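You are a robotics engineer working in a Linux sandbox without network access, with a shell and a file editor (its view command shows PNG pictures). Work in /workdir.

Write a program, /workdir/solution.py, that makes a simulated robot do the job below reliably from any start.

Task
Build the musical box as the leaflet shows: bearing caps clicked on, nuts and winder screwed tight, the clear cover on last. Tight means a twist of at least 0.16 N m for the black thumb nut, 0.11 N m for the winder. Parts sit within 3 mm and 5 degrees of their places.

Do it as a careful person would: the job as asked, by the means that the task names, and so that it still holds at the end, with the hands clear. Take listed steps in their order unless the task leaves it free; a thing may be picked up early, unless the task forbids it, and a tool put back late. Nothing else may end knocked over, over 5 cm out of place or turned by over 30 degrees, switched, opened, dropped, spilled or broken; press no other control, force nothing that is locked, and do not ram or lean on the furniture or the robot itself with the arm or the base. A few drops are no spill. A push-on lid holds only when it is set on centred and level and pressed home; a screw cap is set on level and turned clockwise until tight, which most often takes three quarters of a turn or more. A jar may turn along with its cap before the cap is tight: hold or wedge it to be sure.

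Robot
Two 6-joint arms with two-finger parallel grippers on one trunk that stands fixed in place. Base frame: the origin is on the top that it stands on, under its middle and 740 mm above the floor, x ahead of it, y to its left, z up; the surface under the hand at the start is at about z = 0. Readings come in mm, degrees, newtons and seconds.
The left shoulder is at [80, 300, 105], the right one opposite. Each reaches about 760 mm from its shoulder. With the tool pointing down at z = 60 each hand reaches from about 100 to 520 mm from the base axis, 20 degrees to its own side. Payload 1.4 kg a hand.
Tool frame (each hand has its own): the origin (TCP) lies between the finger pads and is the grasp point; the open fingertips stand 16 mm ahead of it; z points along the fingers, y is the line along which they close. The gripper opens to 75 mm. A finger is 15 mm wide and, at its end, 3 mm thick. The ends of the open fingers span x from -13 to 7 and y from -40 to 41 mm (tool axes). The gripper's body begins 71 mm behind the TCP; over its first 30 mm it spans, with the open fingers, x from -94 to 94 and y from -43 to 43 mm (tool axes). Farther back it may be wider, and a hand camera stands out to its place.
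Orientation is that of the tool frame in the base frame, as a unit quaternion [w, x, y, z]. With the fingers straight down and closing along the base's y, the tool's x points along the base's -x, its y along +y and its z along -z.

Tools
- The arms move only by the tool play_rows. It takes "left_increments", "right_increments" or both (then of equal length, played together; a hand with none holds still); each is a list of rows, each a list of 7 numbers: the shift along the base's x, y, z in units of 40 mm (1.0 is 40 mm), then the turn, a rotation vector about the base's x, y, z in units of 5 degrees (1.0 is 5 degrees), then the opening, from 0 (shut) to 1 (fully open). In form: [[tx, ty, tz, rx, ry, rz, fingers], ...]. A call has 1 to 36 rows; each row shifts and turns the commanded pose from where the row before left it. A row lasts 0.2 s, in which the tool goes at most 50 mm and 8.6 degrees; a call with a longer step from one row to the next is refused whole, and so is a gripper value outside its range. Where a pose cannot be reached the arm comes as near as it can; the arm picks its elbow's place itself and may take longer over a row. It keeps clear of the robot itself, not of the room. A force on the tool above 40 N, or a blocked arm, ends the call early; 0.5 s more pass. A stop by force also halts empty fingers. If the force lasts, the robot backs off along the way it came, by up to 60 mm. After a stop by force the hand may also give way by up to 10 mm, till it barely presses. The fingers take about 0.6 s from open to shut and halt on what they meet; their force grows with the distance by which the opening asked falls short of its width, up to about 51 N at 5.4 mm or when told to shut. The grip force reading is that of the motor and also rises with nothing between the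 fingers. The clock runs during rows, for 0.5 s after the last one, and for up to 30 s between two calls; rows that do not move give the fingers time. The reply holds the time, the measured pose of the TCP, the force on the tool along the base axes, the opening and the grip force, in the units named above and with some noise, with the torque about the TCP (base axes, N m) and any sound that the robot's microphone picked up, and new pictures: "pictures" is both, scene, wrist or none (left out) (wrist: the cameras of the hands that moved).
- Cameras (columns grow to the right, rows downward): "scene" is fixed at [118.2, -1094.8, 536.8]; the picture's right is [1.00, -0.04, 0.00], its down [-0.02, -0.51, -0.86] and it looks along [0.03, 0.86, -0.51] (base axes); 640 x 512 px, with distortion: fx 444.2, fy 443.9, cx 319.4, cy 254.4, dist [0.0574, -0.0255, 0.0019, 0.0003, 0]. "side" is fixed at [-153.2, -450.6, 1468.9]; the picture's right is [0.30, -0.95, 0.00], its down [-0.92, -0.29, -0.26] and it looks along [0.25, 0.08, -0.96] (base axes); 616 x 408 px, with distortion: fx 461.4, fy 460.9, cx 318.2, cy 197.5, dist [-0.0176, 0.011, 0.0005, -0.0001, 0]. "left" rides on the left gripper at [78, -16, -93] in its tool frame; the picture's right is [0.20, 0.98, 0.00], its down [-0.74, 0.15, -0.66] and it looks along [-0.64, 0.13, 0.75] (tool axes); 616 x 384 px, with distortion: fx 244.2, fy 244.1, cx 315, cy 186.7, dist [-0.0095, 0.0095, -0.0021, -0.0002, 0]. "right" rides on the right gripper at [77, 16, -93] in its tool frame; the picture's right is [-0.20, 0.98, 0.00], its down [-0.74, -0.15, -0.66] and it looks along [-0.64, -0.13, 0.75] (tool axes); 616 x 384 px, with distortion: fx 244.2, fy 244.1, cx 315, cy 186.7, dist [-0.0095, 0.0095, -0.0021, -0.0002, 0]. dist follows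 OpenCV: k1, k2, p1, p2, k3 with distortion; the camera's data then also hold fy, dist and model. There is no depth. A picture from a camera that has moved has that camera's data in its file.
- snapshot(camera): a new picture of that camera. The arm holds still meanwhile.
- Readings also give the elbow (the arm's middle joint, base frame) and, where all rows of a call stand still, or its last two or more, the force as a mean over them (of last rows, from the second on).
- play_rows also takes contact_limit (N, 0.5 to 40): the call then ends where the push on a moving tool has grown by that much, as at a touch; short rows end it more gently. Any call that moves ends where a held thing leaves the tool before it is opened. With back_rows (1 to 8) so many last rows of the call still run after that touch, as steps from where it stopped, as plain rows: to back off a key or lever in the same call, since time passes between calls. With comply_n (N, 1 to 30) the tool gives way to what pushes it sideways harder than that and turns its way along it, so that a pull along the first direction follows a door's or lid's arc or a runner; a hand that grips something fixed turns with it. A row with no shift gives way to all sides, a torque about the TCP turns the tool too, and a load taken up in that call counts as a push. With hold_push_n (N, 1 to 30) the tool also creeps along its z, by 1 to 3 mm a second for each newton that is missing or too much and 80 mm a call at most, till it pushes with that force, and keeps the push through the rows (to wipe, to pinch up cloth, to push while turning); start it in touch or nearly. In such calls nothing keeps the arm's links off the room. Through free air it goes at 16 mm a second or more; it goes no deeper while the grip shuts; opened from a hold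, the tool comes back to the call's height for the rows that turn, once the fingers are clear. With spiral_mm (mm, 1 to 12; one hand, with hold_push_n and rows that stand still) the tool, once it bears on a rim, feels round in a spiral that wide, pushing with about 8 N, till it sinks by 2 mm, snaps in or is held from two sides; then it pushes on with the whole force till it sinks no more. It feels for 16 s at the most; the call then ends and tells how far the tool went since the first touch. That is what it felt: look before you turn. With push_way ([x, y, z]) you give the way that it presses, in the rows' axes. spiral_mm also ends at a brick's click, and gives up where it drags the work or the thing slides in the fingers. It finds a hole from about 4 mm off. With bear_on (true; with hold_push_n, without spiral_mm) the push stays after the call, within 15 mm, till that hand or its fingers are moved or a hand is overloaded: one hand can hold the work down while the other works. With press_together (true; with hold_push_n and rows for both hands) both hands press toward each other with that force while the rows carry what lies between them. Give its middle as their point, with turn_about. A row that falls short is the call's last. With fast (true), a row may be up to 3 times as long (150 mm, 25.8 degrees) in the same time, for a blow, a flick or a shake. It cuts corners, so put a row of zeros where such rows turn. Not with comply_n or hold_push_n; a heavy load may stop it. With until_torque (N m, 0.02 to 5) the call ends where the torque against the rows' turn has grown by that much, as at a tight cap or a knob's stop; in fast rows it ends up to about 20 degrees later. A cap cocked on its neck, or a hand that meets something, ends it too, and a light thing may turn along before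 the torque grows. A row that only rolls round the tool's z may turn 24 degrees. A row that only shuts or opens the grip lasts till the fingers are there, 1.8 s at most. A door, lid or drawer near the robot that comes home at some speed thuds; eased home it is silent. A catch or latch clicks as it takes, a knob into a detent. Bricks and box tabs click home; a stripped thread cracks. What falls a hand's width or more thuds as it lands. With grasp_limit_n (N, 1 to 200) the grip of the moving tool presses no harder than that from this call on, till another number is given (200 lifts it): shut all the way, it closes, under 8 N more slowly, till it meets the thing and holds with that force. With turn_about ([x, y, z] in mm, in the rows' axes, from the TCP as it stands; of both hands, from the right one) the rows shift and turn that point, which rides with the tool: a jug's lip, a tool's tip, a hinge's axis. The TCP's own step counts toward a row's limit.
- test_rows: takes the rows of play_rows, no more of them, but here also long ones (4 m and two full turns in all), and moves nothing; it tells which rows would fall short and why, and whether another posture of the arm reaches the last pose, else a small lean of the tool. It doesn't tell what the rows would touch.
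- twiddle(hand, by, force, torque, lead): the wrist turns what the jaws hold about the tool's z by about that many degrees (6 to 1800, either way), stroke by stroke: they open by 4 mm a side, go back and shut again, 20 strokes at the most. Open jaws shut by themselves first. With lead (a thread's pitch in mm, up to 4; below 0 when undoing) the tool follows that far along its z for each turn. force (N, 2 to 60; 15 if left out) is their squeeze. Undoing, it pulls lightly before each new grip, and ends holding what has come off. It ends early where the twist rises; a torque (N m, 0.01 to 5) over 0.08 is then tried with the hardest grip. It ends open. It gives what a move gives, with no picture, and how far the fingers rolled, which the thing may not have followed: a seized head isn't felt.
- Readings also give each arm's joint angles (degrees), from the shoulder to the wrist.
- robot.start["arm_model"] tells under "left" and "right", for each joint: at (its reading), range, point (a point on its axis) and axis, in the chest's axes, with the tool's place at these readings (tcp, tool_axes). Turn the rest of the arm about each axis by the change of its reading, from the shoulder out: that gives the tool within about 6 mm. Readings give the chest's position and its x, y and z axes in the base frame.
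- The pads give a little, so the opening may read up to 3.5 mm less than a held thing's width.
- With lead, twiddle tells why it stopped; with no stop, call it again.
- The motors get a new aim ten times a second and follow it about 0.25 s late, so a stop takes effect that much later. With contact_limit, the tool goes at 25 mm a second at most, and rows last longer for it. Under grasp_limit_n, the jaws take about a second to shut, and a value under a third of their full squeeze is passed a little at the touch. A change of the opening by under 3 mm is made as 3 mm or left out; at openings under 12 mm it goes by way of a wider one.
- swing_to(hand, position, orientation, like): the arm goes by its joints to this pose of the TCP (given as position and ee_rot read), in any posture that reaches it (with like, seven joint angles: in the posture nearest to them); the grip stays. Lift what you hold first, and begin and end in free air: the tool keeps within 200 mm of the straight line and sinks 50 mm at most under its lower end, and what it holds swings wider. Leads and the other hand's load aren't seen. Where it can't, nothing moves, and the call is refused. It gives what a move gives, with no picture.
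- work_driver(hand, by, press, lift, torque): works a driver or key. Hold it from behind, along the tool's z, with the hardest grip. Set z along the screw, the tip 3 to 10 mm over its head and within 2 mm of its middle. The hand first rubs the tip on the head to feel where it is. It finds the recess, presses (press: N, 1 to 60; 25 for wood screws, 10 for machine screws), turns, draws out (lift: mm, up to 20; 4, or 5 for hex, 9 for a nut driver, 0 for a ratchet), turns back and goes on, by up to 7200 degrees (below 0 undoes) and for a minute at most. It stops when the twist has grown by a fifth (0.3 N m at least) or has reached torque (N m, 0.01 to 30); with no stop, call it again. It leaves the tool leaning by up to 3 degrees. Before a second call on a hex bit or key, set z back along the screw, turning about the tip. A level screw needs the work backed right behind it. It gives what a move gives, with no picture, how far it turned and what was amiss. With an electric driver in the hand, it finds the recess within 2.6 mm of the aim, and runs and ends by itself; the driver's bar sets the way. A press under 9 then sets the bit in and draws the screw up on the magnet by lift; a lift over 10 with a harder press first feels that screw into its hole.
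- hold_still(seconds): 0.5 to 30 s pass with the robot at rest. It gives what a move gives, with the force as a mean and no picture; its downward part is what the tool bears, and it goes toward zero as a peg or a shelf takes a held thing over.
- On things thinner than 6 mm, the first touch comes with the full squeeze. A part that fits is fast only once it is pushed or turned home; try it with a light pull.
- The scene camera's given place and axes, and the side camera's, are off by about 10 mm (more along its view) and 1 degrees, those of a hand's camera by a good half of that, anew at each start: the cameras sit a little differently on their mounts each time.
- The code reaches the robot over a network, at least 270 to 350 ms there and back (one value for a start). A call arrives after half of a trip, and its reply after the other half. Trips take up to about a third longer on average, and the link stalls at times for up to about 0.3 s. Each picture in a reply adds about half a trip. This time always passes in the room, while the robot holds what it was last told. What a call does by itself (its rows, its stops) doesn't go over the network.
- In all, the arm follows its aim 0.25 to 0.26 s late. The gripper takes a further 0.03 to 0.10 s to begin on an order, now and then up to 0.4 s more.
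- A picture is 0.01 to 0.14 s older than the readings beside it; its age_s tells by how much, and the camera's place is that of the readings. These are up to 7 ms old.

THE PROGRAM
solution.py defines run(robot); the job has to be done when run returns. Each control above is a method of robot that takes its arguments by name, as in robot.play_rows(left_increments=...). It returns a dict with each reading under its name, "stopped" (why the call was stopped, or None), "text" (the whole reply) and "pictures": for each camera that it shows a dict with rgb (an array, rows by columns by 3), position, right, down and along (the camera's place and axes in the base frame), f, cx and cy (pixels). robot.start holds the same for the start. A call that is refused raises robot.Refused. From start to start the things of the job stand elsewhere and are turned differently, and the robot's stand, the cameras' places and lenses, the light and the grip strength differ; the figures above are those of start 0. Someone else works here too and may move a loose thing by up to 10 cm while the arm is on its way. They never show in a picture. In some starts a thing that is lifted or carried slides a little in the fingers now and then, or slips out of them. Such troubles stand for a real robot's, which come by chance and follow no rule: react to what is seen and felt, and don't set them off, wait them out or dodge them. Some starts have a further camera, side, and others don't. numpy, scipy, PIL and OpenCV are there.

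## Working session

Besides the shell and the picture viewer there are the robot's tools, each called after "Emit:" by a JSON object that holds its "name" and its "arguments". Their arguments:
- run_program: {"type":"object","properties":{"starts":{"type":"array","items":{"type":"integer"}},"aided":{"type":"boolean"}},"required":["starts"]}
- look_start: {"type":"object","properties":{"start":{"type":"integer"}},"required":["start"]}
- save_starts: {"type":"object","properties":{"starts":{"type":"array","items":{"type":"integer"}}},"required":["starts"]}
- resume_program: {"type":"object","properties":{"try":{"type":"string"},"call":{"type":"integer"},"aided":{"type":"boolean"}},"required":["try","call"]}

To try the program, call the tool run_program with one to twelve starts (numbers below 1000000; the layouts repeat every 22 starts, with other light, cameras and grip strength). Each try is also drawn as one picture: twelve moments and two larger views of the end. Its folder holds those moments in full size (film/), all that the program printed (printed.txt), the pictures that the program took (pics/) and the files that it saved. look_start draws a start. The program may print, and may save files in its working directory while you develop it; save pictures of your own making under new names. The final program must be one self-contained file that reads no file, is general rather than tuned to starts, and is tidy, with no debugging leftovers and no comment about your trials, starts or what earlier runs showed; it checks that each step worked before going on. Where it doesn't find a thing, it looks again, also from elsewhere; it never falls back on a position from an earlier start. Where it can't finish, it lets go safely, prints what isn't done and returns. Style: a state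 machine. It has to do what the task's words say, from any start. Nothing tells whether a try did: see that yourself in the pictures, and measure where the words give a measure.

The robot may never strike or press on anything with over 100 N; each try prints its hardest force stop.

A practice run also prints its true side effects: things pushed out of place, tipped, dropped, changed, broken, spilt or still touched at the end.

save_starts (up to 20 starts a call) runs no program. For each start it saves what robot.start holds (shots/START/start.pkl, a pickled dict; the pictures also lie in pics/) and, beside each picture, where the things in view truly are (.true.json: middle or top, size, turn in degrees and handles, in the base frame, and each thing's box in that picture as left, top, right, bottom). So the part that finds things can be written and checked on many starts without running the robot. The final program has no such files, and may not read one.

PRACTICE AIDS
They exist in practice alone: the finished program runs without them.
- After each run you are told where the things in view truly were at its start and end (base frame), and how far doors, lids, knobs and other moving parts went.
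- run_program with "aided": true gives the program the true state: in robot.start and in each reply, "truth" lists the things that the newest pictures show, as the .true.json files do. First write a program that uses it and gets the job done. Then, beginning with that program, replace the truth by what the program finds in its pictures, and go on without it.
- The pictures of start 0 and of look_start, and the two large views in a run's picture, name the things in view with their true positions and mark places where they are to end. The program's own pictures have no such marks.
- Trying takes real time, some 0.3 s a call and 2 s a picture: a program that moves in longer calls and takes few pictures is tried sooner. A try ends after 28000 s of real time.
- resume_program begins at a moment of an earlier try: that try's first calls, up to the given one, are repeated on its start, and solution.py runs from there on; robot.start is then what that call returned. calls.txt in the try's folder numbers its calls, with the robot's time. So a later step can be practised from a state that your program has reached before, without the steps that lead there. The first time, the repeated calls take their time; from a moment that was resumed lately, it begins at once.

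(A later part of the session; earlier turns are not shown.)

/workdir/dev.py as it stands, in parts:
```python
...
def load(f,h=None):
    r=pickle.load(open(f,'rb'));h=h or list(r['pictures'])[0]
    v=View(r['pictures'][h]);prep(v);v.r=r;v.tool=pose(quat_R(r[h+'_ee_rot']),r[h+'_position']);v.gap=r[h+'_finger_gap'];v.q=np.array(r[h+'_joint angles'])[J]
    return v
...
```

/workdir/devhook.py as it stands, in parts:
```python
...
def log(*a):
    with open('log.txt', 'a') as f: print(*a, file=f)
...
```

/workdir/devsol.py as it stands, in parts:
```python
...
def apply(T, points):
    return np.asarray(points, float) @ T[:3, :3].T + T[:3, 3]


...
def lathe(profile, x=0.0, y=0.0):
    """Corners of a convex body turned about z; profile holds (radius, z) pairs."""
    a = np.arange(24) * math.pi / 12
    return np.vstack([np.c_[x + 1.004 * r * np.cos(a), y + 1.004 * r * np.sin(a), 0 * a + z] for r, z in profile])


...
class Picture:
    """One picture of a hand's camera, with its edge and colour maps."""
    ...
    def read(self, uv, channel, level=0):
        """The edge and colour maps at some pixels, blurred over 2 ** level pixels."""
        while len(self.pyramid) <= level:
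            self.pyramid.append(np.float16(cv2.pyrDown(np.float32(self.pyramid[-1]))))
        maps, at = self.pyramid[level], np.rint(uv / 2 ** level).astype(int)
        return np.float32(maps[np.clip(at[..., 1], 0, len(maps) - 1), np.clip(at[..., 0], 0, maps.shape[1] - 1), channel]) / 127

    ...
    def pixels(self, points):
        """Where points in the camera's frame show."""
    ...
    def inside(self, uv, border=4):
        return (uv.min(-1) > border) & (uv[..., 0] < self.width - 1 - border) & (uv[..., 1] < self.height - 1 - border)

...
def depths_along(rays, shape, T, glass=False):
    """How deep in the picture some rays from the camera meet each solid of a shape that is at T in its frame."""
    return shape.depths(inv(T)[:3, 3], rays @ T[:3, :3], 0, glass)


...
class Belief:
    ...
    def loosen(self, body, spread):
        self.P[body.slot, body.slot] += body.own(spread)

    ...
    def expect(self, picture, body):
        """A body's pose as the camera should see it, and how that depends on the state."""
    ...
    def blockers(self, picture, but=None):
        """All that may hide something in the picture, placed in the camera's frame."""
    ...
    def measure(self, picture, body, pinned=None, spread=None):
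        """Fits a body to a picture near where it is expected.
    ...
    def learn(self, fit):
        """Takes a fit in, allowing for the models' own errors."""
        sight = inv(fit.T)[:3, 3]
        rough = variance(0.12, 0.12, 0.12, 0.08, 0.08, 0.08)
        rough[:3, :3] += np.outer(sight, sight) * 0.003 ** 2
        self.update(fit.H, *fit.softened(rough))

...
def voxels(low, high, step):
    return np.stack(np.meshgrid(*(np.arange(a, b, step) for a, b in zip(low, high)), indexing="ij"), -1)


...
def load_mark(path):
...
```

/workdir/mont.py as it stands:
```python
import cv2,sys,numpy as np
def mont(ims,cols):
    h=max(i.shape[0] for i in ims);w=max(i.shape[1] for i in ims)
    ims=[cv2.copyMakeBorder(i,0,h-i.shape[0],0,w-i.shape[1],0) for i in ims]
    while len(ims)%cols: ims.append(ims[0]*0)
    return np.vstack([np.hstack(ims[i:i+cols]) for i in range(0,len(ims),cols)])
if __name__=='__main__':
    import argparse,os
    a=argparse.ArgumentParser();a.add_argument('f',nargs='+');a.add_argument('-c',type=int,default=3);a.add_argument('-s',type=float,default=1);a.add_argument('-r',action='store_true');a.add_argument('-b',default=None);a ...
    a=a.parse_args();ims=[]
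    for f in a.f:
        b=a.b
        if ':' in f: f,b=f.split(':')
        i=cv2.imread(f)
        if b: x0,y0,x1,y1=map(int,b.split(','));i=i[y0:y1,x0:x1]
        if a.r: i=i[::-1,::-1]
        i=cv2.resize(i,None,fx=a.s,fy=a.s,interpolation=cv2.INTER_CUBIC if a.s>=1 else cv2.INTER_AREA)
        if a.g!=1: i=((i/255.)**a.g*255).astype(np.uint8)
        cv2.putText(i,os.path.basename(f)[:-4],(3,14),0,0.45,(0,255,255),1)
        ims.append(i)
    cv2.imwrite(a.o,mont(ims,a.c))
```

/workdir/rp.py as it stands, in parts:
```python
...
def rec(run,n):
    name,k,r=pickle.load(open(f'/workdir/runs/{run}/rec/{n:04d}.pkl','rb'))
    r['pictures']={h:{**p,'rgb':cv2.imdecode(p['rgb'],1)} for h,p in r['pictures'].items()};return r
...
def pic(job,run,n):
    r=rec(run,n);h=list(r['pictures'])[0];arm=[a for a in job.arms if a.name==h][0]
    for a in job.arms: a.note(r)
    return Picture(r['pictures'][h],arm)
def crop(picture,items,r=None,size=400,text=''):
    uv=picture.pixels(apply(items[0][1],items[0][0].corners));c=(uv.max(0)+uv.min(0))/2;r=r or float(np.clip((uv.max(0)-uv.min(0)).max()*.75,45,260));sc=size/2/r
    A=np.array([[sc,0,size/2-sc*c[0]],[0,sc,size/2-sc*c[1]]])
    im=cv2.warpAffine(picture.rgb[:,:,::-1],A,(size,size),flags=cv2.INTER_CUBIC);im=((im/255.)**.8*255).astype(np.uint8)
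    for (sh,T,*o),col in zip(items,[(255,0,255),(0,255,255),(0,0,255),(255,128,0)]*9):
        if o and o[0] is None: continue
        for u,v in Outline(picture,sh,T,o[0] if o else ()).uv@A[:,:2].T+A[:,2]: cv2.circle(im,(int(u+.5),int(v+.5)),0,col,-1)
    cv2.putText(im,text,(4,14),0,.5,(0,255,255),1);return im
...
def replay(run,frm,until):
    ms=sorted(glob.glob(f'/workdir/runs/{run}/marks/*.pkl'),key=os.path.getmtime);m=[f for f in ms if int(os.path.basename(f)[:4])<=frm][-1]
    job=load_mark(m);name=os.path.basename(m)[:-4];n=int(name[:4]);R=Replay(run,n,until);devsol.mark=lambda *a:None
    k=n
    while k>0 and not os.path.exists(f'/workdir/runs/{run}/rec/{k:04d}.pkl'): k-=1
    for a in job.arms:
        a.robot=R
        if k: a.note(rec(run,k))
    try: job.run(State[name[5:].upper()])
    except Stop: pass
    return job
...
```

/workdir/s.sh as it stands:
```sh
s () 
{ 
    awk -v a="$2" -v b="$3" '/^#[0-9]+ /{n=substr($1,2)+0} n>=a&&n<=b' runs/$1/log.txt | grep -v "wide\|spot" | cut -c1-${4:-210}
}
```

```bash
cd /workdir; . ./s.sh; sed -n 72,95p src/c_models.py; sed -n 155,165p src/c_models.py; s 034_start68 207 244 200; ls runs/034_start68/fit | sed -n 1,400p | grep -i comb | head -20
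```

```text
              *[("", prism([(x + s * u, z) for u, z in ((3.5, SLOT), (8.6, SLOT), (8.6, POST_TOP), (6.85, POST_TOP), (3.5, 60.4))], y - 4, y + 4))
                for x, y in POSTS for s in (1, -1)]])
CYLINDER = Shape([("brass", axle(13.9, -53.9, 49.4)), ("black", axle(17.1, 52.6, 58.7)), ("", axle(4.2, -60, -53.9)),
                  ("steel", axle(2.55, -69.8, -60)), ("steel", axle(2.55, 49.4, 69.8))])
CAP = Shape([("steel", slab(13.5, 5, 12.1, 17.7)), ("steel", box(9.4, 13.5, -5, 5, 0, 12.1)), ("steel", box(-13.5, -9.4, -5, 5, 0, 12.1)),
             ("steel", rod(2.85, 17.7, 21.2))], step=1)
COMB = Shape([("steel", box(-26.8, -3.4, -50, 50, 0, 6)), ("steel", box(-3.4, 27.5, -49.4, 49.4, 4.4, 5.9))],
             [(-15, y, 6, 3.0) for y in (32.1, -32.1)])
BAR = Shape([("copper", slab(8.7, 46, 0, 4))], [(0, y, 4, 3.15) for y in (32.1, -32.1)])
NUT = Shape([("black", rod(6, 0, 4.2)), ("black", rod(11.7, 4.2, 12.8))], [(0, 0, 12.8, 2.6)], step=1)
BARREL = Shape([("", rod(20.7, 0, 3)), ("blue", rod(18.25, 3, 20.7))], [(0, 0, 20.7, 3.35)])
WING = [(0, 15), (7.8, 15), (15.3, 18.9), (15.8, 25.1), (13, 28.8), (9, 28.7), (0, 25.9)]
WINDER = Shape([("steel", rod(5.8, 0, 15))] + [("steel", prism([(s * x, z) for x, z in WING], -1.5, 1.5)) for s in (1, -1)], step=1)
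BRAKE = Shape([("brass", rod(7.5, 0, 2.7)), ("brass", rod(4.5, 2.7, 24)), ("red", slab(15.8, 1.15, 11.3, 23.8))], [(0, 0, 24, 1.6)], step=1)
WHEEL = Shape([("white", rod(16.3, 0, 3.2)), ("white", rod(5.8, 3.2, 18))], [(0, 0, 18, 2.0)], step=1)
COVER = Shape([*[("wire", box(61.7 * s, 65.3 * s, -120, 120, z, z + 2)) for s in (1, -1) for z in (0, 77.5)],
               *[("wire", box(-65.3, 65.3, 116.4 * s, 120 * s, z, z + 2)) for s in (1, -1) for z in (0, 77.5)],
               *[("wire", box(62 * s, 65.3 * s, 116.7 * t, 120 * t, 0, 79.5)) for s in (1, -1) for t in (1, -1)],
               ("", rod(7.5, 79.5, 88.6)), ("white", rod(11.3, 88.6, 99))], step=3, glass=slab(65, 120, 0, 79.5))
COMB_REST = Shape([("pine", slab(50.3, 45, 0, 3)), *[("pine", box(-50.3, 50.3, 14 * s, 22 * s, 3, 14)) for s in (1, -1)]], step=3)
CYLINDER_REST = Shape([("pine", slab(50.5, 22.6, 0, 3)),
                       *[("pine", box(35.7 * s, 45 * s, 12.6 * t, 20.5 * t, 3, 12.5)) for s in (1, -1) for t in (1, -1)]], step=3)
LEAFLET, LEAFLET_WALL = (Shape([("steel", prism([(0, 0), (4, 0), (160, 263), (156, 265)], -half, half))], step=8,
                               glass=prism([(0, 0), (193, 0), (156, 265)], -half, half)) for half in (210, 520))
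                     upright_grips(28, -10, (0, 180), (0, 10, 20, -12), 20), [((x, 0, 0), Y, 28) for x in (0, -30, 28)]),
    "cap": Kind(CAP, HALF, [(np.eye(4), [0, -8, 8, -16, 16]), (CAP_LYING, [0])], [turn(1, 90), turn(1, 162)],
                upright_grips(27, 7, (90,), (0, 15), 15, (0, 2.5)) + upright_grips(27, 5, (90,), (28, -15), 0) + lying_cap_grips(),
                [((0, 0, 10), X, 27), ((0, 0, 15), Y, 10), ((11.5, 0, 9), Y, 10), ((12.5, 0, 8.85), Z, 17.7), ((11.45, 0, 2), X, 4.1)],
                upright_grips(0, 17.7, (90,), (0, 10, 20), 0, (0, 3.5))),
    "comb": Kind(COMB, [np.eye(4)], STANDING, [OVER], upright_grips(54.3, 0.4, (90, -90), (0, 8, -8, 18), 8, (0.35, 0)),
                 [((0.35, y, 4.5), X, 54.3) for y in (0, 32, -32)] + [((-19, y, 3), Z, 6) for y in (0, 44, -44)],
                 upright_grips(0, 6, (0, 15, -15, 180), (0, 10, -10), 0, (-25, 0))),
    "bar": Kind(BAR, HALF, STANDING, [turn(1, 90)],
                upright_grips(17.4, -1, (90,), (0, 8, -8, 18), 8) + upright_grips(17.4, 0.3, (90,), (0, 8, -8, 18), 8, cost=1),
                [((0, y, 2), X, 17.4) for y in (0, 20, 36)] + [((0, y, 2), Z, 4) for y in (0, 22, 41)],
#207 t388 l n3 [ 0.2  0.6 30.   0.  -0.  -0. ] pictu=wrist -> p [296.1, -33.9, 112.9] F [-0.2, 0.2, -1.4] M [0.0, 0.0, 0.02] gap 33.1 0.0  
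== VERIFY cap  [call 207, setbacks 0, cpu 95, rss 258]
    meas base sup 0.71 share 0.24 surp 2.0 [] [-0.61 -0.49  0.33 -0.04  0.13 -0.13]
    insp [ 0.7  -0.24  1.09  0.42  0.39  0.9 ] [(0.68, np.float64(0.62), 0.7)]
    JUDGE NEXT_STEP [-0.7   0.24  1.09] misfit [0.74 1.09 1.07]
== NEXT_STEP comb  [call 207, setbacks 0, cpu 96, rss 258]
== LOCATE comb  [call 207, setbacks 0, cpu 96, rss 258]
== PLAN comb  [call 207, setbacks 0, cpu 96, rss 258]
   leg GRASP right 1 last part at [ 300.33 -182.16   12.53] cpu 0.5
== GRASP comb  [call 207, setbacks 0, cpu 96, rss 261]
#209 t394 l n18 [-121.4  497.7   57.1    2.2    8.3  143.5]  -> p [175.9, 466.1, 171.4] F [0.2, 0.5, 0.3] M [0.0, 0.04, -0.05] gap 33.1 0.1  
#211 t397 r n9 [ 123.1  281.9 -111.7   -6.1    0.6  -32.4] pictu=wrist -> p [299.4, -180.7, 58.9] F [0.0, -0.1, 0.5] M [0.03, 0.03, -0.03] gap 68.1 0.0  
    meas comb sup 0.56 share 0.90 surp 2.2 [0.97 0.99 0.98] [ 1.34 -1.15  0.76 -0.98 -0.53  0.96]
    meas comb rest sup 0.60 share 0.20 surp 1.2 [0.78 0.95 0.83] [-1.17  0.67  0.08 -0.4  -0.   -0.32]
    meas cylinder rest sup 0.62 share 0.70 surp 0.9 [0.94 0.99 0.86] [ 1.05  1.09 -0.08  0.05  0.2  -0.39]
    meas bar sup 0.75 share 0.92 surp 0.7 [0.98 1.   0.68] [ 0.66 -0.11  0.27  0.16 -0.46 -0.36]
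#212 t399 r n3 [ -1.    0.5 -17.3   0.7   0.2   0.9] pictu=wrist -> p [298.7, -181.9, 41.8] F [0.3, 0.2, 0.9] M [-0.01, 0.0, 0.0] gap 68.1 0.0  
    meas comb sup 0.63 share 0.90 surp 1.6 [0.97 1.   0.98] [ 0.01 -0.15  0.44 -0.12 -0.29  0.14]
#213 t401 r n2 [-0.2  1.8 -0.8  0.6  0.5  0.2] conta=15.0 -> p [299.4, -181.2, 40.7] F [-0.9, 0.9, -0.3] M [-0.03, -0.01, -0.05] gap 68.1 0.0  
#214 t402 r n2 [-0.9  1.1  0.3  0.   0.1 -0. ] conta=15.0 -> p [298.1, -179.3, 41.2] F [0.3, 0.0, 0.6] M [-0.01, 0.0, 0.02] gap 68.1 0.0  
#215 t404 r n4 [  0.3  -0.7 -10.    0.    0.1  -0.2] conta=5.0 -> p [297.7, -179.3, 33.3] F [-0.4, -0.2, 0.2] M [0.02, -0.02, 0.0] gap 68.1 0.0  
#216 t406 r n1 [0. 0. 0. 0. 0. 0.]  -> p [298.0, -179.0, 33.2] F [-0.2, -0.5, 0.6] M [0.02, -0.01, 0.02] gap 53.4 51.6  
#217 t407 r n3 [ 0.3 -0.2 30.  -0.   0.  -0. ] pictu=wrist -> p [300.2, -178.9, 62.6] F [-0.4, -0.3, -1.6] M [0.04, 0.01, -0.02] gap 53.4 51.6  
    meas comb sup 0.58 share 0.82 surp 0.7 [0.95 0.99 0.93] [ 0.11 -0.27  0.45  0.41 -0.34  0.11]
== PLAN comb  [call 217, setbacks 0, cpu 98, rss 261]
   leg INSERT right * last part at [ 300.41 -180.36   42.94] cpu 0.0
== INSERT comb  [call 217, setbacks 0, cpu 98, rss 261]
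#220 t414 r n25 [-42.7 209.5  49.4   3.8  -7.3 177.1] pictu=wrist -> p [255.7, 31.7, 112.3] F [-0.8, -0.4, -2.0] M [0.02, 0.0, 0.01] gap 53.4 51.8  
      off [-1.63  1.01 36.12] tilt 0.3
    meas comb sup 0.52 share 0.82 surp 0.4 [0.91 0.99 0.99] [-0.05  0.02 -0.08  0.3   0.   -0.  ]
    meas base sup 0.62 share 0.27 surp 1.2 [] [-0.08 -0.21  0.44  0.15 -0.    0.14]
#221 t416 r n2 [ 1.7 -1.4 -1.2  0.1  0.2  0.3] conta=15.0 -> p [257.0, 30.3, 111.2] F [-0.3, -0.7, -1.8] M [-0.04, 0.03, 0.02] gap 53.4 52.1  
      off [-0.4  -0.01 34.78] tilt 0.1
#222 t418 r n3 [ 0.3  0.2 -9.1 -0.1 -0.1 -0.2] conta=8.0 pictu=wrist -> p [257.1, 29.4, 102.0] F [1.1, -0.2, -0.3] M [-0.02, 0.01, 0.0] gap 53.4 52.1  
      off [-0.23 -1.17 25.59] tilt 0.3
    meas comb sup 0.51 share 0.82 surp 1.0 [0.9  0.95 0.95] [ 0.09 -0.14  0.36 -0.56 -0.14 -0.04]
    meas base sup 0.61 share 0.29 surp 2.8 [] [ 0.64 -0.28  0.66  0.08 -0.09  0.01]
#223 t420 r n2 [ 0.6  0.9 -2.   0.8 -0.2 -0.1] conta=15.0 -> p [258.5, 29.9, 99.4] F [-0.4, 0.7, -1.6] M [-0.02, 0.0, 0.01] gap 53.4 51.6  
      off [ 0.86 -0.45 23.12] tilt 0.1
#224 t421 r n2 [-0.8  0.4  0.6  0.1 -0.   0. ] conta=15.0 -> p [257.6, 30.7, 100.0] F [0.4, -0.1, -2.2] M [-0.01, -0.03, 0.02] gap 53.4 52.1  
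      off [-0.06  0.36 23.69] tilt 0.1
#225 t423 r n6 [-0.  -0.3 -8.   0.1 -0.  -0. ] conta=6.0 -> p [256.9, 30.0, 93.0] F [-0.1, 1.0, 0.0] M [-0.08, 0.03, 0.01] gap 53.4 51.9 STOP row 6 (right hand): the force on the tool changed by as mu
      off [-0.6  -0.26 16.83] tilt 0.6
#226 t424 r n3 [-0.1  0.1 -3.8  0.  -0.   0. ] conta=6.0 -> p [256.7, 30.0, 92.5] F [-0.4, 0.9, 1.3] M [-0.03, 0.04, -0.02] gap 53.4 51.9 STOP row 3 (right hand): the force on the tool changed by as m
      off [-0.73 -0.16 16.38] tilt 0.9
#227 t426 r n2 [0. 0. 0. 0. 0. 0.]  -> p [256.7, 30.1, 92.5] F [-0.2, -0.4, -0.1] M [0.02, -0.01, 0.01] gap 60.3 0.1  
#228 t428 r n4 [ 0.5 -0.5 30.   0.   0.   0. ] pictu=wrist -> p [257.7, 29.1, 121.0] F [-0.5, -1.5, 0.0] M [0.01, 0.01, -0.03] gap 60.3 0.0  
== PRESS comb  [call 228, setbacks 0, cpu 99, rss 261]
#230 t433 r n19 [ -83.  -492.9   49.    -2.5    4.1 -145.5]  -> p [173.8, -464.3, 171.6] F [0.6, -0.4, 0.5] M [0.0, -0.02, 0.03] gap 60.3 0.0  
#232 t437 l n13 [  54.  -434.9  -64.2   -2.1    1.5  -39.2] pictu=wrist -> p [227.8, 30.5, 106.7] F [0.2, 0.6, -0.3] M [-0.01, -0.04, 0.01] gap 14.1 0.1  
    meas base sup 0.65 share 0.45 surp 1.7 [] [-1.1   0.55  0.48  0.01  0.24  0.16]
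#233 t439 l n2 [ 1.6  1.1 -4.8  0.1  0.3  0.3]  -> p [229.6, 30.9, 103.1] F [0.6, -0.1, 0.7] M [0.01, 0.04, -0.05] gap 14.1 0.1  
#234 t443 l n17 [ -0.4   0.2 -30.6  -0.4  -0.1  -0. ] conta=5.0 -> p [231.2, 31.9, 72.9] F [0.7, 0.1, -0.3] M [0.04, -0.02, 0.02] gap 14.1 0.1  
#235 t451 l n36 [ 0. -0. -0.  0.  0.  0.] hold_=5 push_=[0, 0, -1] -> p [230.6, 31.8, 71.2] F [1.2, -1.2, 5.6] M [0.04, -0.02, 0.01] gap 14.0 0.1  
#236 t453 l n4 [ 0.2  0.5 30.   0.  -0.   0. ] pictu=wrist -> p [231.8, 33.0, 96.0] F [0.3, -0.1, -1.3] M [-0.01, -0.01, -0.01] gap 14.1 0.1  
== VERIFY comb  [call 236, setbacks 0, cpu 100, rss 261]
    meas base sup 0.64 share 0.44 surp 1.7 [] [-0.56 -0.2   0.63 -0.05  0.2   0.02]
    insp [-1.13 -0.65 -4.61  1.45 -1.29  1.92] [(0.47, np.float64(0.58), 0.04)]
#238 t457 l n14 [ 22.   -1.   58.6 -11.  -16.1 -94.4] pictu=wrist -> p [253.4, 30.9, 157.3] F [0.6, -0.2, -0.6] M [0.0, 0.03, -0.02] gap 14.1 0.0  
    meas base sup 0.67 share 0.34 surp 1.8 [] [-0.92  0.02  0.62 -0.08  0.11 -0.19]
    insp [-0.4   0.05 -5.95 -0.45 -0.61 -0.92] [(0.47, np.float64(0.44), 0.06), (0.48, np.float64(0.45), 0.35)]
#240 t461 l n8 [ 10.8  15.2  -5.1  -9.2   3.7 -50.1] pictu=wrist -> p [264.8, 46.4, 152.0] F [-0.9, 0.7, -1.4] M [0.0, -0.03, 0.04] gap 14.1 0.1  
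    meas base sup 0.66 share 0.25 surp 1.8 [] [ 0.94  0.01  0.04 -0.07  0.03 -0.19]
    insp [-0.22 -0.52 -5.26  0.2  -1.06  0.29] [(0.38, np.float64(0.59), 0.05), (0.46, np.float64(0.49), 0.35), (0.36, np.float64(0.45), 0.72)]
#242 t466 l n13 [-36.1   6.4  -1.8 -14.  -10.6  89.3] pictu=wrist -> p [227.5, 53.6, 150.7] F [0.3, -0.6, 0.3] M [0.0, 0.0, -0.03] gap 14.1 0.0  
    meas base sup 0.60 share 0.52 surp 1.0 [] [ 0.22 -0.86  0.06 -0.06 -0.03  0.01]
    insp [-0.18 -0.79 -8.99 -0.59  3.24 -0.18] [(0.48, np.float64(0.37), 0.01), (0.53, np.float64(0.18), 0.31), (0.38, np.float64(0.05), 0.67), (0.38, np.float64(0.32), 0.02)]
!! SETBACK it is not to be seen in its place @ verify
== RECOVER comb  [call 242, setbacks 1, cpu 102, rss 261]
== LOCATE comb  [call 242, setbacks 1, cpu 102, rss 261]
== SEARCH comb  [call 242, setbacks 1, cpu 102, rss 261]
#244 t469 l n4 [-9.8 21.7 25.8 14.5 13.5 -9.9] pictu=wrist -> p [218.5, 73.8, 177.3] F [0.4, -1.1, 1.7] M [0.02, 0.01, 0.01] gap 14.1 0.1  
    meas base sup 0.59 share 0.66 surp 1.3 [] [ 0.63  0.37  0.12  0.17 -0.13  0.09]
    meas cover sup 0.66 share 0.65 surp 1.6 [0.55 0.9  0.26] [-1.51  0.02 -0.33 -0.03 -0.22  0.58]
050_10_comb_rest.jpg
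050_12_comb.jpg
1151_42_comb.jpg
1151_43_comb.jpg
1151_44_comb.jpg
173_71_comb_rest.jpg
211_89_comb.jpg
211_90_comb_rest.jpg
212_93_comb.jpg
217_94_comb.jpg
220_95_comb.jpg
222_97_comb.jpg
236_01_comb.jpg
238_03_comb.jpg
240_05_comb.jpg
242_07_comb.jpg
252_18_comb.jpg
252_19_comb.jpg
252_20_comb.jpg
258_27_comb.jpg
```

```bash
cd /workdir; cat > x1.py <<'EOF'
exec(open('rp.py').read())
ims=[]
for run,n in (('034_start68',211),('034_start68',217),('034_start89',None)):
    if n is None:
        import re
        L=open(f'runs/{run}/log.txt').read().split('== GRASP comb')[1]
        n=int(re.findall(r'#(\d+) .*pictu',L)[0])
    job=replay(run,n-3,n)
    p=pic(job,run,n)
    b=[b for b in job.parts if b.name=='comb'][0]
    T=job.belief.expect(p,b)[0]
    ims.append(crop(p,[(b.shape,T,None)],size=520,text=f'{run} {n}'))
cv2.imwrite('v/a.png',np.hstack(ims))
EOF
OMP_NUM_THREADS=1 python x1.py
```

```text
(no output)
```

View /workdir/v/a.png

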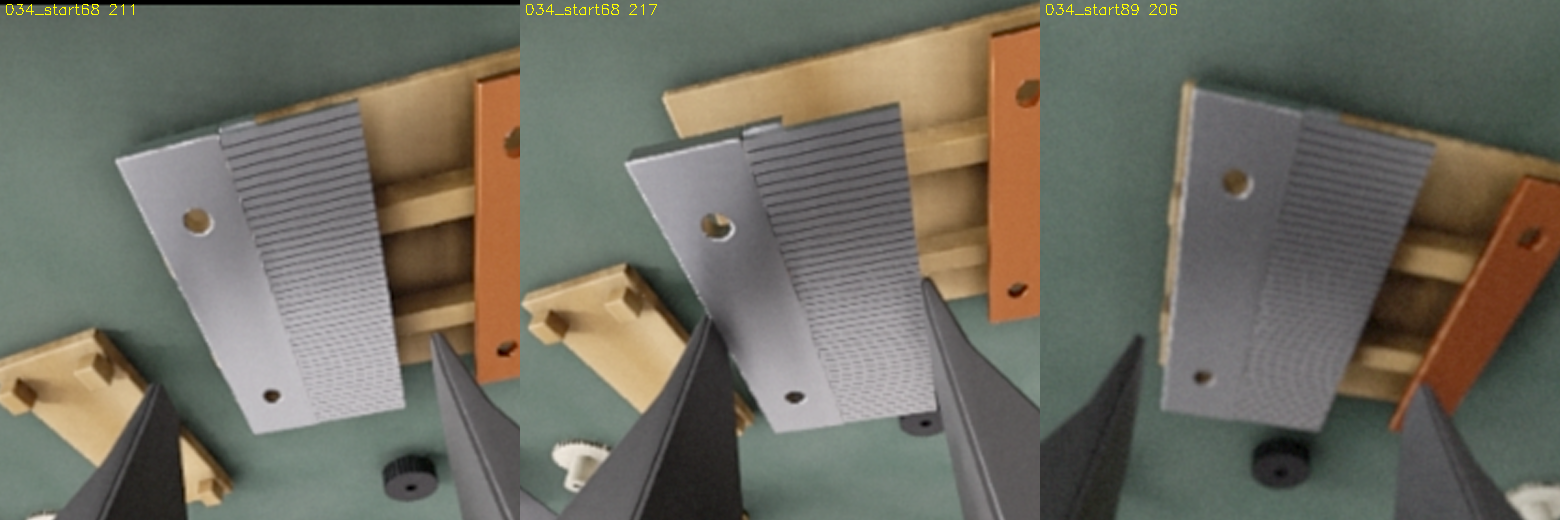

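```bash
cd /workdir; cat > x1.py <<'EOF'
exec(open('rp.py').read())
import re
out=[]
for run in sorted(os.listdir('runs')):
    if not os.path.exists(f'runs/{run}/log.txt') or int(run[:3])<22: continue
    L=open(f'runs/{run}/log.txt').read()
    for m in re.finditer(r'== (GRASP|INSERT) comb  \[call (\d+)[^\n]*\n(.*?)(?=\n== )',L,re.S):
        st,n0=m.group(1),int(m.group(2))
        f=f'runs/{run}/marks/{n0:04d}_{st.lower()}.pkl'
        if not os.path.exists(f): continue
        try: job=load_mark(f)
        except Exception as e: print(run,'bad');continue
        ns=[int(x) for x in re.findall(r'#(\d+) [^\n]*pictu',m.group(3))][:2]
        for n in ns:
            try:
                p=pic(job,run,n)
            except Exception as e: continue
            b=job.part
            B=job.belief
            if b.holder is None: B.loosen(b,ON_TABLE)
            else: B.loosen(b,SLIDING)
            fit=B.measure(p,b)
            if fit.support<.4: continue
            B.learn(fit)
            T=B.expect(p,b)[0]
            out.append((run,st,n,p.rgb,{'f':p.K[0,0],'fy':p.K[1,1],'cx':p.K[0,2],'cy':p.K[1,2],'dist':p.dist},T,[(s,t) for s,t in B.blockers(p,b)]))
print(len(out))
pickle.dump(out,open('/tmp/combs.pkl','wb'))
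EOF
time OMP_NUM_THREADS=1 python x1.py | tail -5; ls -la /tmp/combs.pkl; cat src/b_shape.py
```

```text
98
-rw-r--r-- 1 agent agent 113312355 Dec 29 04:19 /tmp/combs.pkl


# ---------------------------------------------------------------- solid models

def box(x0, x1, y0, y1, z0, z1):
    return np.array([[x, y, z] for x in (x0, x1) for y in (y0, y1) for z in (z0, z1)], float)


def slab(half_x, half_y, z0, z1):
    return box(-half_x, half_x, -half_y, half_y, z0, z1)


def lathe(profile, x=0.0, y=0.0):
    """Corners of a convex body turned about z; profile holds (radius, z) pairs."""
    a = np.arange(24) * math.pi / 12
    return np.vstack([np.c_[x + 1.004 * r * np.cos(a), y + 1.004 * r * np.sin(a), 0 * a + z] for r, z in profile])


def rod(radius, z0, z1, x=0.0, y=0.0):
    return lathe([(radius, z0), (radius, z1)], x, y)


def prism(outline, y0, y1):
    """Corners of an outline in the x-z plane, drawn out along y."""
    return np.array([[x, y, z] for x, z in outline for y in (y0, y1)], float)


class Shape:
    """A union of convex solids, each with a colour, and points strewn along its edges.

    holes are (x, y, z, radius) of round openings in faces that look up; glass is one more solid, which doesn't show."""

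    def __init__(self, solids, holes=(), step=1.5, glass=None):
        self.solids = [np.asarray(corners, float) for _, corners in solids]
        self.colours, self.holes = [colour for colour, _ in solids], holes
        planes, self.first, edges = [], [], []
        for k, v in enumerate(self.solids + ([] if glass is None else [glass])):
            hull = ConvexHull(v)
            eq = hull.equations
            self.first.append(len(planes))
            planes += list(eq[np.unique(np.round(eq, 4) + 0.0, axis=0, return_index=True)[1]])
            for i, (corners, neighbours) in enumerate(zip(hull.simplices, hull.neighbors)):
                for c, j in enumerate(neighbours):
                    cos = eq[i, :3] @ eq[j, :3]
                    if j > i and cos < 0.99999 and v is not glass:
                        edges.append((v[corners[c - 1]], v[corners[c - 2]], eq[i, :3], eq[j, :3], cos < 0.93, k))
        for k, (x, y, z, radius) in enumerate(holes):
            v = lathe([(radius, z)], x, y)[::2]
            edges += [(v[i - 1], v[i], Z, Z, True, len(solids) + k) for i in range(len(v))]
        rows = []
        for a, b, n1, n2, crease, k in edges:
            length = np.linalg.norm(b - a)
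            count = max(1, round(length / max(step, length / 30)))
            weight = min(1.0, length / count / step)
            rows += [np.r_[a + (b - a) * (i + 0.5) / count, (b - a) / length, n1, n2, crease, weight, k] for i in range(count)]
        rows = np.array(rows)
        self.points, self.tangents, self.normals = rows[:, 0:3], rows[:, 3:6], (rows[:, 6:9], rows[:, 9:12])
        self.crease, self.weights, self.owner = rows[:, 12] > 0, rows[:, 13], rows[:, 14].astype(int)
        self.colours = np.array(self.colours + [""] * len(holes))
        self.planes = np.array(planes, np.float32)
        self.corners = np.vstack(self.solids)
        self.bounds = np.array([self.corners.min(0), self.corners.max(0)])
        self.centre = self.bounds.mean(0)
        self.radius = float(np.linalg.norm(self.corners - self.centre, axis=1).max())
        probes = np.vstack([self.corners, self.points])
        self.probes = probes[np.unique(np.round(probes / 2.5), axis=0, return_index=True)[1]]

    def joined(self, other, T):
        """The union with another shape that is placed at T."""
        solids = [*zip(self.colours, self.solids), *zip(other.colours, (apply(T, solid) for solid in other.solids))]
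        return Shape(solids, [*self.holes, *((*apply(T, hole[:3]), hole[3]) for hole in other.holes)])

    def distances(self, points):
        """A lower bound of each point's distance from each solid, negative inside it."""
        return np.maximum.reduceat(np.float32(points) @ self.planes[:, :3].T + self.planes[:, 3], self.first, axis=1)

    def distance(self, points):
        return self.distances(points).min(1)

    def depths(self, origins, rays, slack=0.0, glass=False):
        """After how many of its lengths each ray meets each solid, shrunk by slack; inf where it misses."""
        outside = np.float32(origins) @ self.planes[:, :3].T + (self.planes[:, 3] + np.float32(slack))
        nearing = -np.float32(rays) @ self.planes[:, :3].T
        nearing[np.abs(nearing) < 1e-6] = 1e-6
        t = outside / nearing
        enter = np.maximum(0, np.maximum.reduceat(np.where(nearing > 0, t, 0), self.first, axis=1))
        leave = np.minimum.reduceat(np.where(nearing > 0, np.inf, t), self.first, axis=1)
        return np.where(enter < leave, enter, np.inf)[:, :None if glass else len(self.solids)]

    def hides(self, points, eye, slack):
        """Which of the points the shape, shrunk by slack, hides from the eye."""
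        return self.depths(eye, points - eye, slack).min(1) < 1

    def edges_from(self, eye):
        """The edge points that face the eye, and which of them lie on a solid's outline."""
        front = [((eye - self.points) * n).sum(1) > 0 for n in self.normals]
        outline = front[0] != front[1]
        index = np.nonzero(outline | (front[0] & self.crease))[0]
        return index, outline[index]
real	0m22.321s
user	0m20.612s
sys	0m0.933s
```

```bash
cd /workdir; cat > x1.py <<'EOF'
exec(open('rp.py').read())
D=pickle.load(open('/tmp/combs.pkl','rb'))
class A: joints=np.zeros(6);gap=0;load=None
def shown(p,T,pts,others):
    P=apply(T,pts);uv=p.pixels(P);ok=p.inside(uv)&(P[:,2]>15)
    d=np.min([depths_along(P/P[:,2:],*o).min(1) for o in others],0)
    return uv[ok&(d>P[:,2]-1)]
for run,st,n,rgb,cam,T,others in D:
    p=Picture({**cam,'rgb':rgb},A)
    g=cv2.GaussianBlur(np.float32(rgb),(0,0),1.0)
    res=[]
    for s in (1,-1):
        hs=[]
        for y in (32.1,-32.1):
            c=np.array([.35+s*(-15.35),y,6])
            ins=shown(p,T,c+voxels((-3,-3,0),(3.1,3.1,1),.5).reshape(-1,3),others)
            ring=shown(p,T,lathe([(6,0),(7,0)])+c,others)
            if len(ins)>100 and len(ring)>20:
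                a=np.log(g[tuple(np.rint(ins[:,::-1]).astype(int).T)]+8);b=np.median(np.log(g[tuple(np.rint(ring[:,::-1]).astype(int).T)]+8),0)
                hs.append(np.percentile(np.abs(a-b).max(1),85))
        uv=shown(p,T,voxels((3,-45,6),(24,45,7),1.5).reshape(-1,3)*(-s,1,1),others)
        at=tuple(np.rint(uv[:,::-1]).astype(int).T)
        res.append((hs,np.mean(np.minimum(np.hypot(*[np.float32(q[at]).mean(1) for q in p.slopes])/32,6)) if len(uv) else 0))
    print(run,st[:2],n,'d %.0f'%T[2,3],'holes',np.round(res[0][0],2),np.round(res[1][0],2),'tex %.2f %.2f ratio %.2f'%(res[0][1],res[1][1],res[1][1]/res[0][1]), '<<<' if res[1][1]<1.3*res[0][1] else '')
EOF
time OMP_NUM_THREADS=1 python x1.py > /tmp/o.txt; awk 'NR%4==0 || /<<</' /tmp/o.txt
```

```text
028_start33 IN 267 d 134 holes [1.4 1.4] [0.02 0.11] tex 1.67 3.81 ratio 2.28 
028_start35 IN 205 d 125 holes [1.25 1.45] [0.13 0.03] tex 1.43 3.71 ratio 2.60 
028_start37 GR 249 d 129 holes [1.82 1.36] [0.11 0.04] tex 1.38 3.85 ratio 2.80 
028_start38 GR 179 d 130 holes [1.5 0.6] [0.03 0.12] tex 1.48 4.19 ratio 2.83 
028_start38 IN 208 d 137 holes [1.16 1.77] [0.12 0.06] tex 2.10 4.68 ratio 2.23 
030_start39 GR 241 d 130 holes [1.93 1.2 ] [0.1  0.02] tex 1.41 3.08 ratio 2.18 
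030_start40 GR 225 d 145 holes [1.75 1.48] [0.05 0.13] tex 1.79 4.72 ratio 2.63 
030_start40 IN 253 d 144 holes [1.33 1.3 ] [0.1  0.03] tex 1.72 3.31 ratio 1.92 
030_start41 IN 159 d 126 holes [1.78 1.02] [0.03 0.13] tex 1.59 3.63 ratio 2.28 
030_start42 IN 207 d 138 holes [1.64 1.49] [0.02 0.12] tex 1.71 3.49 ratio 2.04 
030_start43 GR 364 d 153 holes [0.05 0.04] [1.02 1.83] tex 2.93 1.69 ratio 0.57 <<<
030_start43 GR 365 d 149 holes [0.05 0.05] [0.87 1.79] tex 3.03 1.76 ratio 0.58 <<<
030_start43 GR 580 d 123 holes [1.29 1.63] [0.15 0.04] tex 1.57 3.37 ratio 2.14 
030_start43 GR 613 d 171 holes [1.11 1.83] [0.02 0.05] tex 1.83 1.70 ratio 0.93 <<<
030_start43 GR 657 d 152 holes [1.39 2.6 ] [0.03 0.06] tex 2.11 2.76 ratio 1.31 
032_start43 GR 455 d 168 holes [0.82 1.68] [0.02 0.03] tex 1.40 1.52 ratio 1.09 <<<
032_start43 GR 456 d 159 holes [0.71 1.64] [0.02 0.03] tex 1.43 1.58 ratio 1.10 <<<
032_start43 GR 481 d 149 holes [2.05 1.56] [0.1  0.04] tex 1.81 3.65 ratio 2.01 
034_start44 GR 195 d 156 holes [1.39 1.22] [0.05 0.08] tex 2.01 3.76 ratio 1.87 
034_start47 GR 313 d 149 holes [1.21 0.93] [0.04 0.11] tex 1.70 4.22 ratio 2.48 
034_start47 GR 353 d 138 holes [2.23 1.83] [0.14 0.06] tex 1.93 4.65 ratio 2.41 
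034_start48 GR 155 d 126 holes [1.1  0.55] [0.04 0.14] tex 1.62 4.08 ratio 2.52 
034_start48 IN 186 d 116 holes [0.93 1.26] [0.11 0.07] tex 1.63 2.82 ratio 1.73 
034_start49 IN 209 d 129 holes [1.45 1.28] [0.02 0.14] tex 1.47 3.52 ratio 2.40 
034_start50 GR 587 d 135 holes [1.88 1.62] [0.11 0.04] tex 1.76 3.27 ratio 1.85 
034_start51 GR 297 d 144 holes [1.51 0.44] [0.03 0.09] tex 1.62 3.71 ratio 2.30 
034_start68 GR 211 d 155 holes [0.02 0.08] [1.42 0.95] tex 3.46 1.69 ratio 0.49 <<<
034_start68 GR 212 d 143 holes [0.02 0.11] [1.34 0.86] tex 3.53 1.81 ratio 0.51 <<<
034_start68 IN 220 d 139 holes [0.03 0.09] [1.42 1.56] tex 3.66 2.36 ratio 0.64 <<<
034_start68 IN 222 d 139 holes [0.03 0.1 ] [1.44 1.68] tex 3.55 2.33 ratio 0.66 <<<
034_start89 GR 206 d 167 holes [0.83 0.88] [0.05 0.02] tex 1.46 1.83 ratio 1.25 <<<
034_start89 GR 207 d 153 holes [0.7  0.99] [0.05 0.02] tex 1.59 1.92 ratio 1.21 <<<
034_start89 IN 214 d 143 holes [1.17 1.02] [0.08 0.03] tex 1.59 1.91 ratio 1.20 <<<
034_start89 IN 217 d 143 holes [1.22 1.03] [0.09 0.04] tex 1.64 2.01 ratio 1.22 <<<
real	0m12.766s
user	0m11.979s
sys	0m0.243s
```

```bash
cd /workdir; . ./s.sh; grep -n "^==\|^!!\|FOUND\|SPOT\|spot\|ENTER\|enter" runs/034_start68/log.txt | awk -F: '$1>395' | sed -n 1,70p | cut -c1-170; ls runs/034_start68/fit | awk -F_ '$1>242 && $1<700' | tr '\n' ' '
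```

```text
403:== PRESS comb  [call 228, setbacks 0, cpu 99, rss 261]
411:== VERIFY comb  [call 236, setbacks 0, cpu 100, rss 261]
423:!! SETBACK it is not to be seen in its place @ verify
424:== RECOVER comb  [call 242, setbacks 1, cpu 102, rss 261]
425:== LOCATE comb  [call 242, setbacks 1, cpu 102, rss 261]
426:== SEARCH comb  [call 242, setbacks 1, cpu 102, rss 261]
433:    spot [263.4  -6.6  38. ] 2 pics 0.1 s
437:    spot [264.4 -11.6  35. ] 3 pics 0.0 s
441:    spot [265.4 -10.6  36. ] 4 pics 0.0 s
445:    spot [262.4 -11.6  35. ] 5 pics 0.0 s
451:    spot [258.4  78.4  43. ] 2 pics 0.2 s
455:    spot [263.4  57.4  38. ] 3 pics 0.0 s
459:    spot [260.4  38.4  35. ] 4 pics 0.0 s
463:    spot [259.4  53.4  38. ] 5 pics 0.0 s
469:    spot [ 38.4 -41.6  88. ] 2 pics 0.2 s
472:    spot None 3 pics 0.0 s
473:  FOUND comb [  52.5  -191.14   22.77] yaw 87 merit 0.33
475:== PLAN comb  [call 260, setbacks 1, cpu 119, rss 263]
478:== GRASP comb  [call 261, setbacks 1, cpu 119, rss 263]
481:!! SETBACK the arm fell short @ play < follow < move < travel < take < grasp
482:== RECOVER comb  [call 267, setbacks 2, cpu 122, rss 263]
484:== LOCATE comb  [call 268, setbacks 2, cpu 122, rss 263]
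485:== PLAN comb  [call 268, setbacks 2, cpu 122, rss 263]
493:== GRASP comb  [call 277, setbacks 2, cpu 123, rss 263]
555:!! SETBACK no free way for the arm @ way < move < travel < take < grasp
556:== RECOVER comb  [call 339, setbacks 3, cpu 139, rss 263]
557:== LOCATE comb  [call 339, setbacks 3, cpu 139, rss 263]
558:== PLAN comb  [call 339, setbacks 3, cpu 139, rss 263]
649:== SLIDE comb  [call 441, setbacks 3, cpu 143, rss 263]
650:!! SETBACK no hand can pick it up @ slide
651:== RECOVER comb  [call 441, setbacks 4, cpu 143, rss 263]
652:== LOCATE comb  [call 441, setbacks 4, cpu 143, rss 263]
653:== SEARCH comb  [call 441, setbacks 4, cpu 143, rss 263]
664:    spot [-32.39 -45.59  88.  ] 2 pics 0.1 s
666:    spot [-37.39 -34.59  83.  ] 3 pics 0.0 s
668:    spot [-34.39 -33.59  80.  ] 4 pics 0.0 s
670:    spot [-41.39 -22.59  79.  ] 5 pics 0.0 s
676:    spot None 2 pics 0.1 s
678:!! SETBACK it is not to be found @ search
679:== RECOVER comb  [call 451, setbacks 5, cpu 153, rss 263]
680:== LOCATE comb  [call 451, setbacks 5, cpu 153, rss 263]
681:== SEARCH comb  [call 451, setbacks 5, cpu 153, rss 263]
695:  FOUND comb [  60.97 -253.65   10.02] yaw 1 merit 0.44
697:== SEARCH comb  [call 477, setbacks 5, cpu 160, rss 281]
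710:    spot None 3 pics 0.1 s
712:!! SETBACK it is not to be found @ search
713:== RECOVER comb  [call 483, setbacks 6, cpu 166, rss 281]
714:== LOCATE comb  [call 483, setbacks 6, cpu 166, rss 281]
715:== SEARCH comb  [call 483, setbacks 6, cpu 166, rss 281]
729:  FOUND comb [  61.   -254.06    7.82] yaw 1 merit 0.35
731:== SEARCH comb  [call 509, setbacks 6, cpu 174, rss 297]
744:    spot [   1.36 -319.06   78.  ] 3 pics 0.2 s
750:    spot [-43.64 -49.06  53.  ] 3 pics 0.1 s
752:    spot None 4 pics 0.0 s
753:    spot None 3 pics 0.2 s
755:!! SETBACK it is not to be found @ search
756:== RECOVER comb  [call 517, setbacks 7, cpu 185, rss 297]
758:== LOCATE comb  [call 518, setbacks 7, cpu 185, rss 297]
759:== SEARCH comb  [call 518, setbacks 7, cpu 185, rss 297]
773:  FOUND comb [  60.69 -253.77    6.05] yaw 1 merit 0.29
775:== SEARCH comb  [call 544, setbacks 7, cpu 192, rss 297]
788:    spot [   6.04 -328.77   78.  ] 3 pics 0.2 s
794:    spot [-43.96 -48.77  53.  ] 3 pics 0.2 s
796:    spot None 4 pics 0.0 s
797:    spot None 3 pics 0.2 s
799:!! SETBACK it is not to be found @ search
800:== RECOVER comb  [call 552, setbacks 8, cpu 205, rss 297]
802:== LOCATE comb  [call 553, setbacks 8, cpu 205, rss 297]
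803:== SEARCH comb  [call 553, setbacks 8, cpu 205, rss 297]
817:  FOUND comb [  61.01 -254.02   10.02] yaw 1 merit 0.43
244_08_base.jpg 244_09_cover.jpg 246_10_base.jpg 246_11_cover.jpg 248_12_base.jpg 248_13_cover.jpg 250_14_base.jpg 250_15_cover.jpg 252_16_base.jpg 252_17_cover.jpg 252_18_comb.jpg 252_19_comb.jpg 252_20_comb.jpg 254_21_base.jpg 254_22_cover.jpg 256_23_base.jpg 256_24_cover.jpg 258_25_base.jpg 258_26_cover.jpg 258_27_comb.jpg 258_28_comb.jpg 258_29_comb.jpg 260_30_winder.jpg 443_31_base.jpg 443_32_cylinder_rest.jpg 443_33_winder.jpg 443_34_wheel.jpg 445_35_base.jpg 445_36_cylinder_rest.jpg 445_37_winder.jpg 445_38_wheel.jpg 451_39_comb.jpg 451_40_comb.jpg 451_41_comb.jpg 479_42_cylinder_rest.jpg 479_43_winder.jpg 479_44_wheel.jpg 481_45_cylinder_rest.jpg 481_46_winder.jpg 481_47_wheel.jpg 483_48_cylinder_rest.jpg 483_49_winder.jpg 483_50_wheel.jpg 511_51_cylinder_rest.jpg 511_52_winder.jpg 511_53_wheel.jpg 513_54_cylinder_rest.jpg 513_55_winder.jpg 513_56_wheel.jpg 515_57_cylinder_rest.jpg 515_58_winder.jpg 515_59_wheel.jpg 515_60_comb.jpg 515_61_comb.jpg 515_62_comb.jpg 546_63_cylinder_rest.jpg 546_64_winder.jpg 546_65_wheel.jpg 548_66_cylinder_rest.jpg 548_67_winder.jpg 548_68_wheel.jpg 550_69_cylinder_rest.jpg 550_70_winder.jpg 550_71_wheel.jpg 550_72_comb.jpg 550_73_comb.jpg 550_74_comb.jpg 583_75_cylinder_rest.jpg 583_76_winder.jpg 583_77_wheel.jpg 585_78_cylinder_rest.jpg 585_79_winder.jpg 585_80_wheel.jpg 587_81_cylinder_rest.jpg 587_82_winder.jpg 587_83_wheel.jpg 587_84_comb.jpg 587_85_comb.jpg 587_86_comb.jpg 616_87_cylinder_rest.jpg 616_88_winder.jpg 616_89_wheel.jpg 618_90_cylinder_rest.jpg 618_91_winder.jpg 618_92_wheel.jpg 620_93_cylinder_rest.jpg 620_94_winder.jpg 620_95_wheel.jpg 625_96_barrel.jpg 625_97_wheel.jpg 627_98_barrel.jpg 627_99_wheel.jpg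 629_00_barrel.jpg 667_01_cylinder_rest.jpg 667_02_winder.jpg 667_03_wheel.jpg 669_04_cylinder_rest.jpg 669_05_winder.jpg 669_06_wheel.jpg 671_07_cylinder_rest.jpg 671_08_winder.jpg 671_09_wheel.jpg 677_10_comb.jpg 677_11_comb.jpg 677_12_comb.jpg 
```

```bash
cd /workdir; sed -n 426,474p runs/034_start68/log.txt | grep -v meas | cut -c1-200; cat > x1.py <<'EOF'
exec(open('rp.py').read())
run='034_start68'
ims=[]
for n in (246,250,252,256,260,470):
    k=n
    while not os.path.exists(f'runs/{run}/rec/{k:04d}.pkl') or not rec(run,k)['pictures']: k+=1
    r=rec(run,k);h=list(r['pictures'])[0]
    im=r['pictures'][h]['rgb'][:,:,::-1].copy();cv2.putText(im,f'{k} {h}',(4,14),0,.5,(0,255,255),1);ims.append(im)
cv2.imwrite('v/a.png',np.vstack([np.hstack(ims[:3]),np.hstack(ims[3:])]))
EOF
OMP_NUM_THREADS=1 python x1.py
```

```text
== SEARCH comb  [call 242, setbacks 1, cpu 102, rss 261]
#244 t469 l n4 [-9.8 21.7 25.8 14.5 13.5 -9.9] pictu=wrist -> p [218.5, 73.8, 177.3] F [0.4, -1.1, 1.7] M [0.02, 0.01, 0.01] gap 14.1 0.1  
#246 t474 l n9 [ 65.5  40.7 -15.  -10.3   0.3 -59.8] pictu=wrist -> p [285.0, 115.6, 161.8] F [-0.1, 0.0, -0.9] M [0.03, -0.05, 0.01] gap 14.1 0.1  
    spot [263.4  -6.6  38. ] 2 pics 0.1 s
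#248 t478 l n8 [ -21.2 -124.9  -24.7   10.    -0.1   49.7] pictu=wrist -> p [261.3, -10.0, 137.1] F [-0.2, 0.6, -0.9] M [-0.01, 0.01, -0.03] gap 14.1 0.1  
    spot [264.4 -11.6  35. ] 3 pics 0.0 s
#250 t482 l n12 [  3.4  -2.9  -2.9   1.5   1.4 -79.9] pictu=wrist -> p [266.5, -11.4, 133.7] F [-0.7, 1.3, -0.2] M [-0.02, 0.01, 0.02] gap 14.1 0.0  
    spot [265.4 -10.6  36. ] 4 pics 0.0 s
#252 t488 l n22 [  0.2  -1.6   1.5   8.5 -16.2 158.8] pictu=wrist -> p [266.0, -14.2, 134.8] F [1.3, -0.9, 0.4] M [0.03, 0.02, 0.0] gap 14.1 0.0  
    spot [262.4 -11.6  35. ] 5 pics 0.0 s
    SEEK False 16 guesses 3 s
        0.06 False [262.28   6.95  38.62] up [-0.09  0.08 -0.99]
        0.05 False [247.35   7.9   34.11] up [ 0.05 -0.37  0.93]
        0.04 False [229.65 -37.46  23.49] up [0.01 0.   1.  ]
        0.01 False [286.32  32.26  36.66] up [-0.05  0.02 -1.  ]
    spot [258.4  78.4  43. ] 2 pics 0.2 s
#254 t496 l n10 [  4.   78.7   4.4   2.5  11.2 -69.4] pictu=wrist -> p [271.0, 65.9, 139.0] F [0.3, -1.3, -0.1] M [0.0, -0.03, -0.03] gap 14.1 0.0  
    spot [263.4  57.4  38. ] 3 pics 0.0 s
#256 t501 l n13 [ -5.8  -9.9  -3.    1.2 -11.5  89.2] pictu=wrist -> p [264.9, 55.2, 137.1] F [0.8, -0.9, 0.7] M [0.03, 0.0, 0.03] gap 14.1 0.1  
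    spot [260.4  38.4  35. ] 4 pics 0.0 s
#258 t507 l n23 [   7.1   -5.    -6.1  -34.6   12.9 -166.2] pictu=wrist -> p [272.0, 51.2, 129.6] F [-0.3, 2.4, -0.4] M [0.01, -0.03, 0.01] gap 14.1 0.0  
    spot [259.4  53.4  38. ] 5 pics 0.0 s
    SEEK False 16 guesses 2 s
        0.01 False [247.74  84.44  29.98] up [-0.02 -0.2   0.98]
        0.00 False [249.34  35.4   33.86] up [ 0.05 -0.19 -0.98]
        0.00 False [247.99  35.24  29.95] up [-0.04 -0.26  0.97]
        0.00 False [244.61  42.57  21.49] up [ 0.03 -0.   -1.  ]
    spot [ 38.4 -41.6  88. ] 2 pics 0.2 s
#260 t514 l n7 [-223.1  -63.5   93.5   -1.9    0.3   19.9] pictu=wrist -> p [47.9, -14.6, 225.0] F [-0.4, -0.5, 0.3] M [0.02, -0.01, -0.03] gap 14.1 0.0  
    spot None 3 pics 0.0 s
  FOUND comb [  52.5  -191.14   22.77] yaw 87 merit 0.33
  find took 4 s
```

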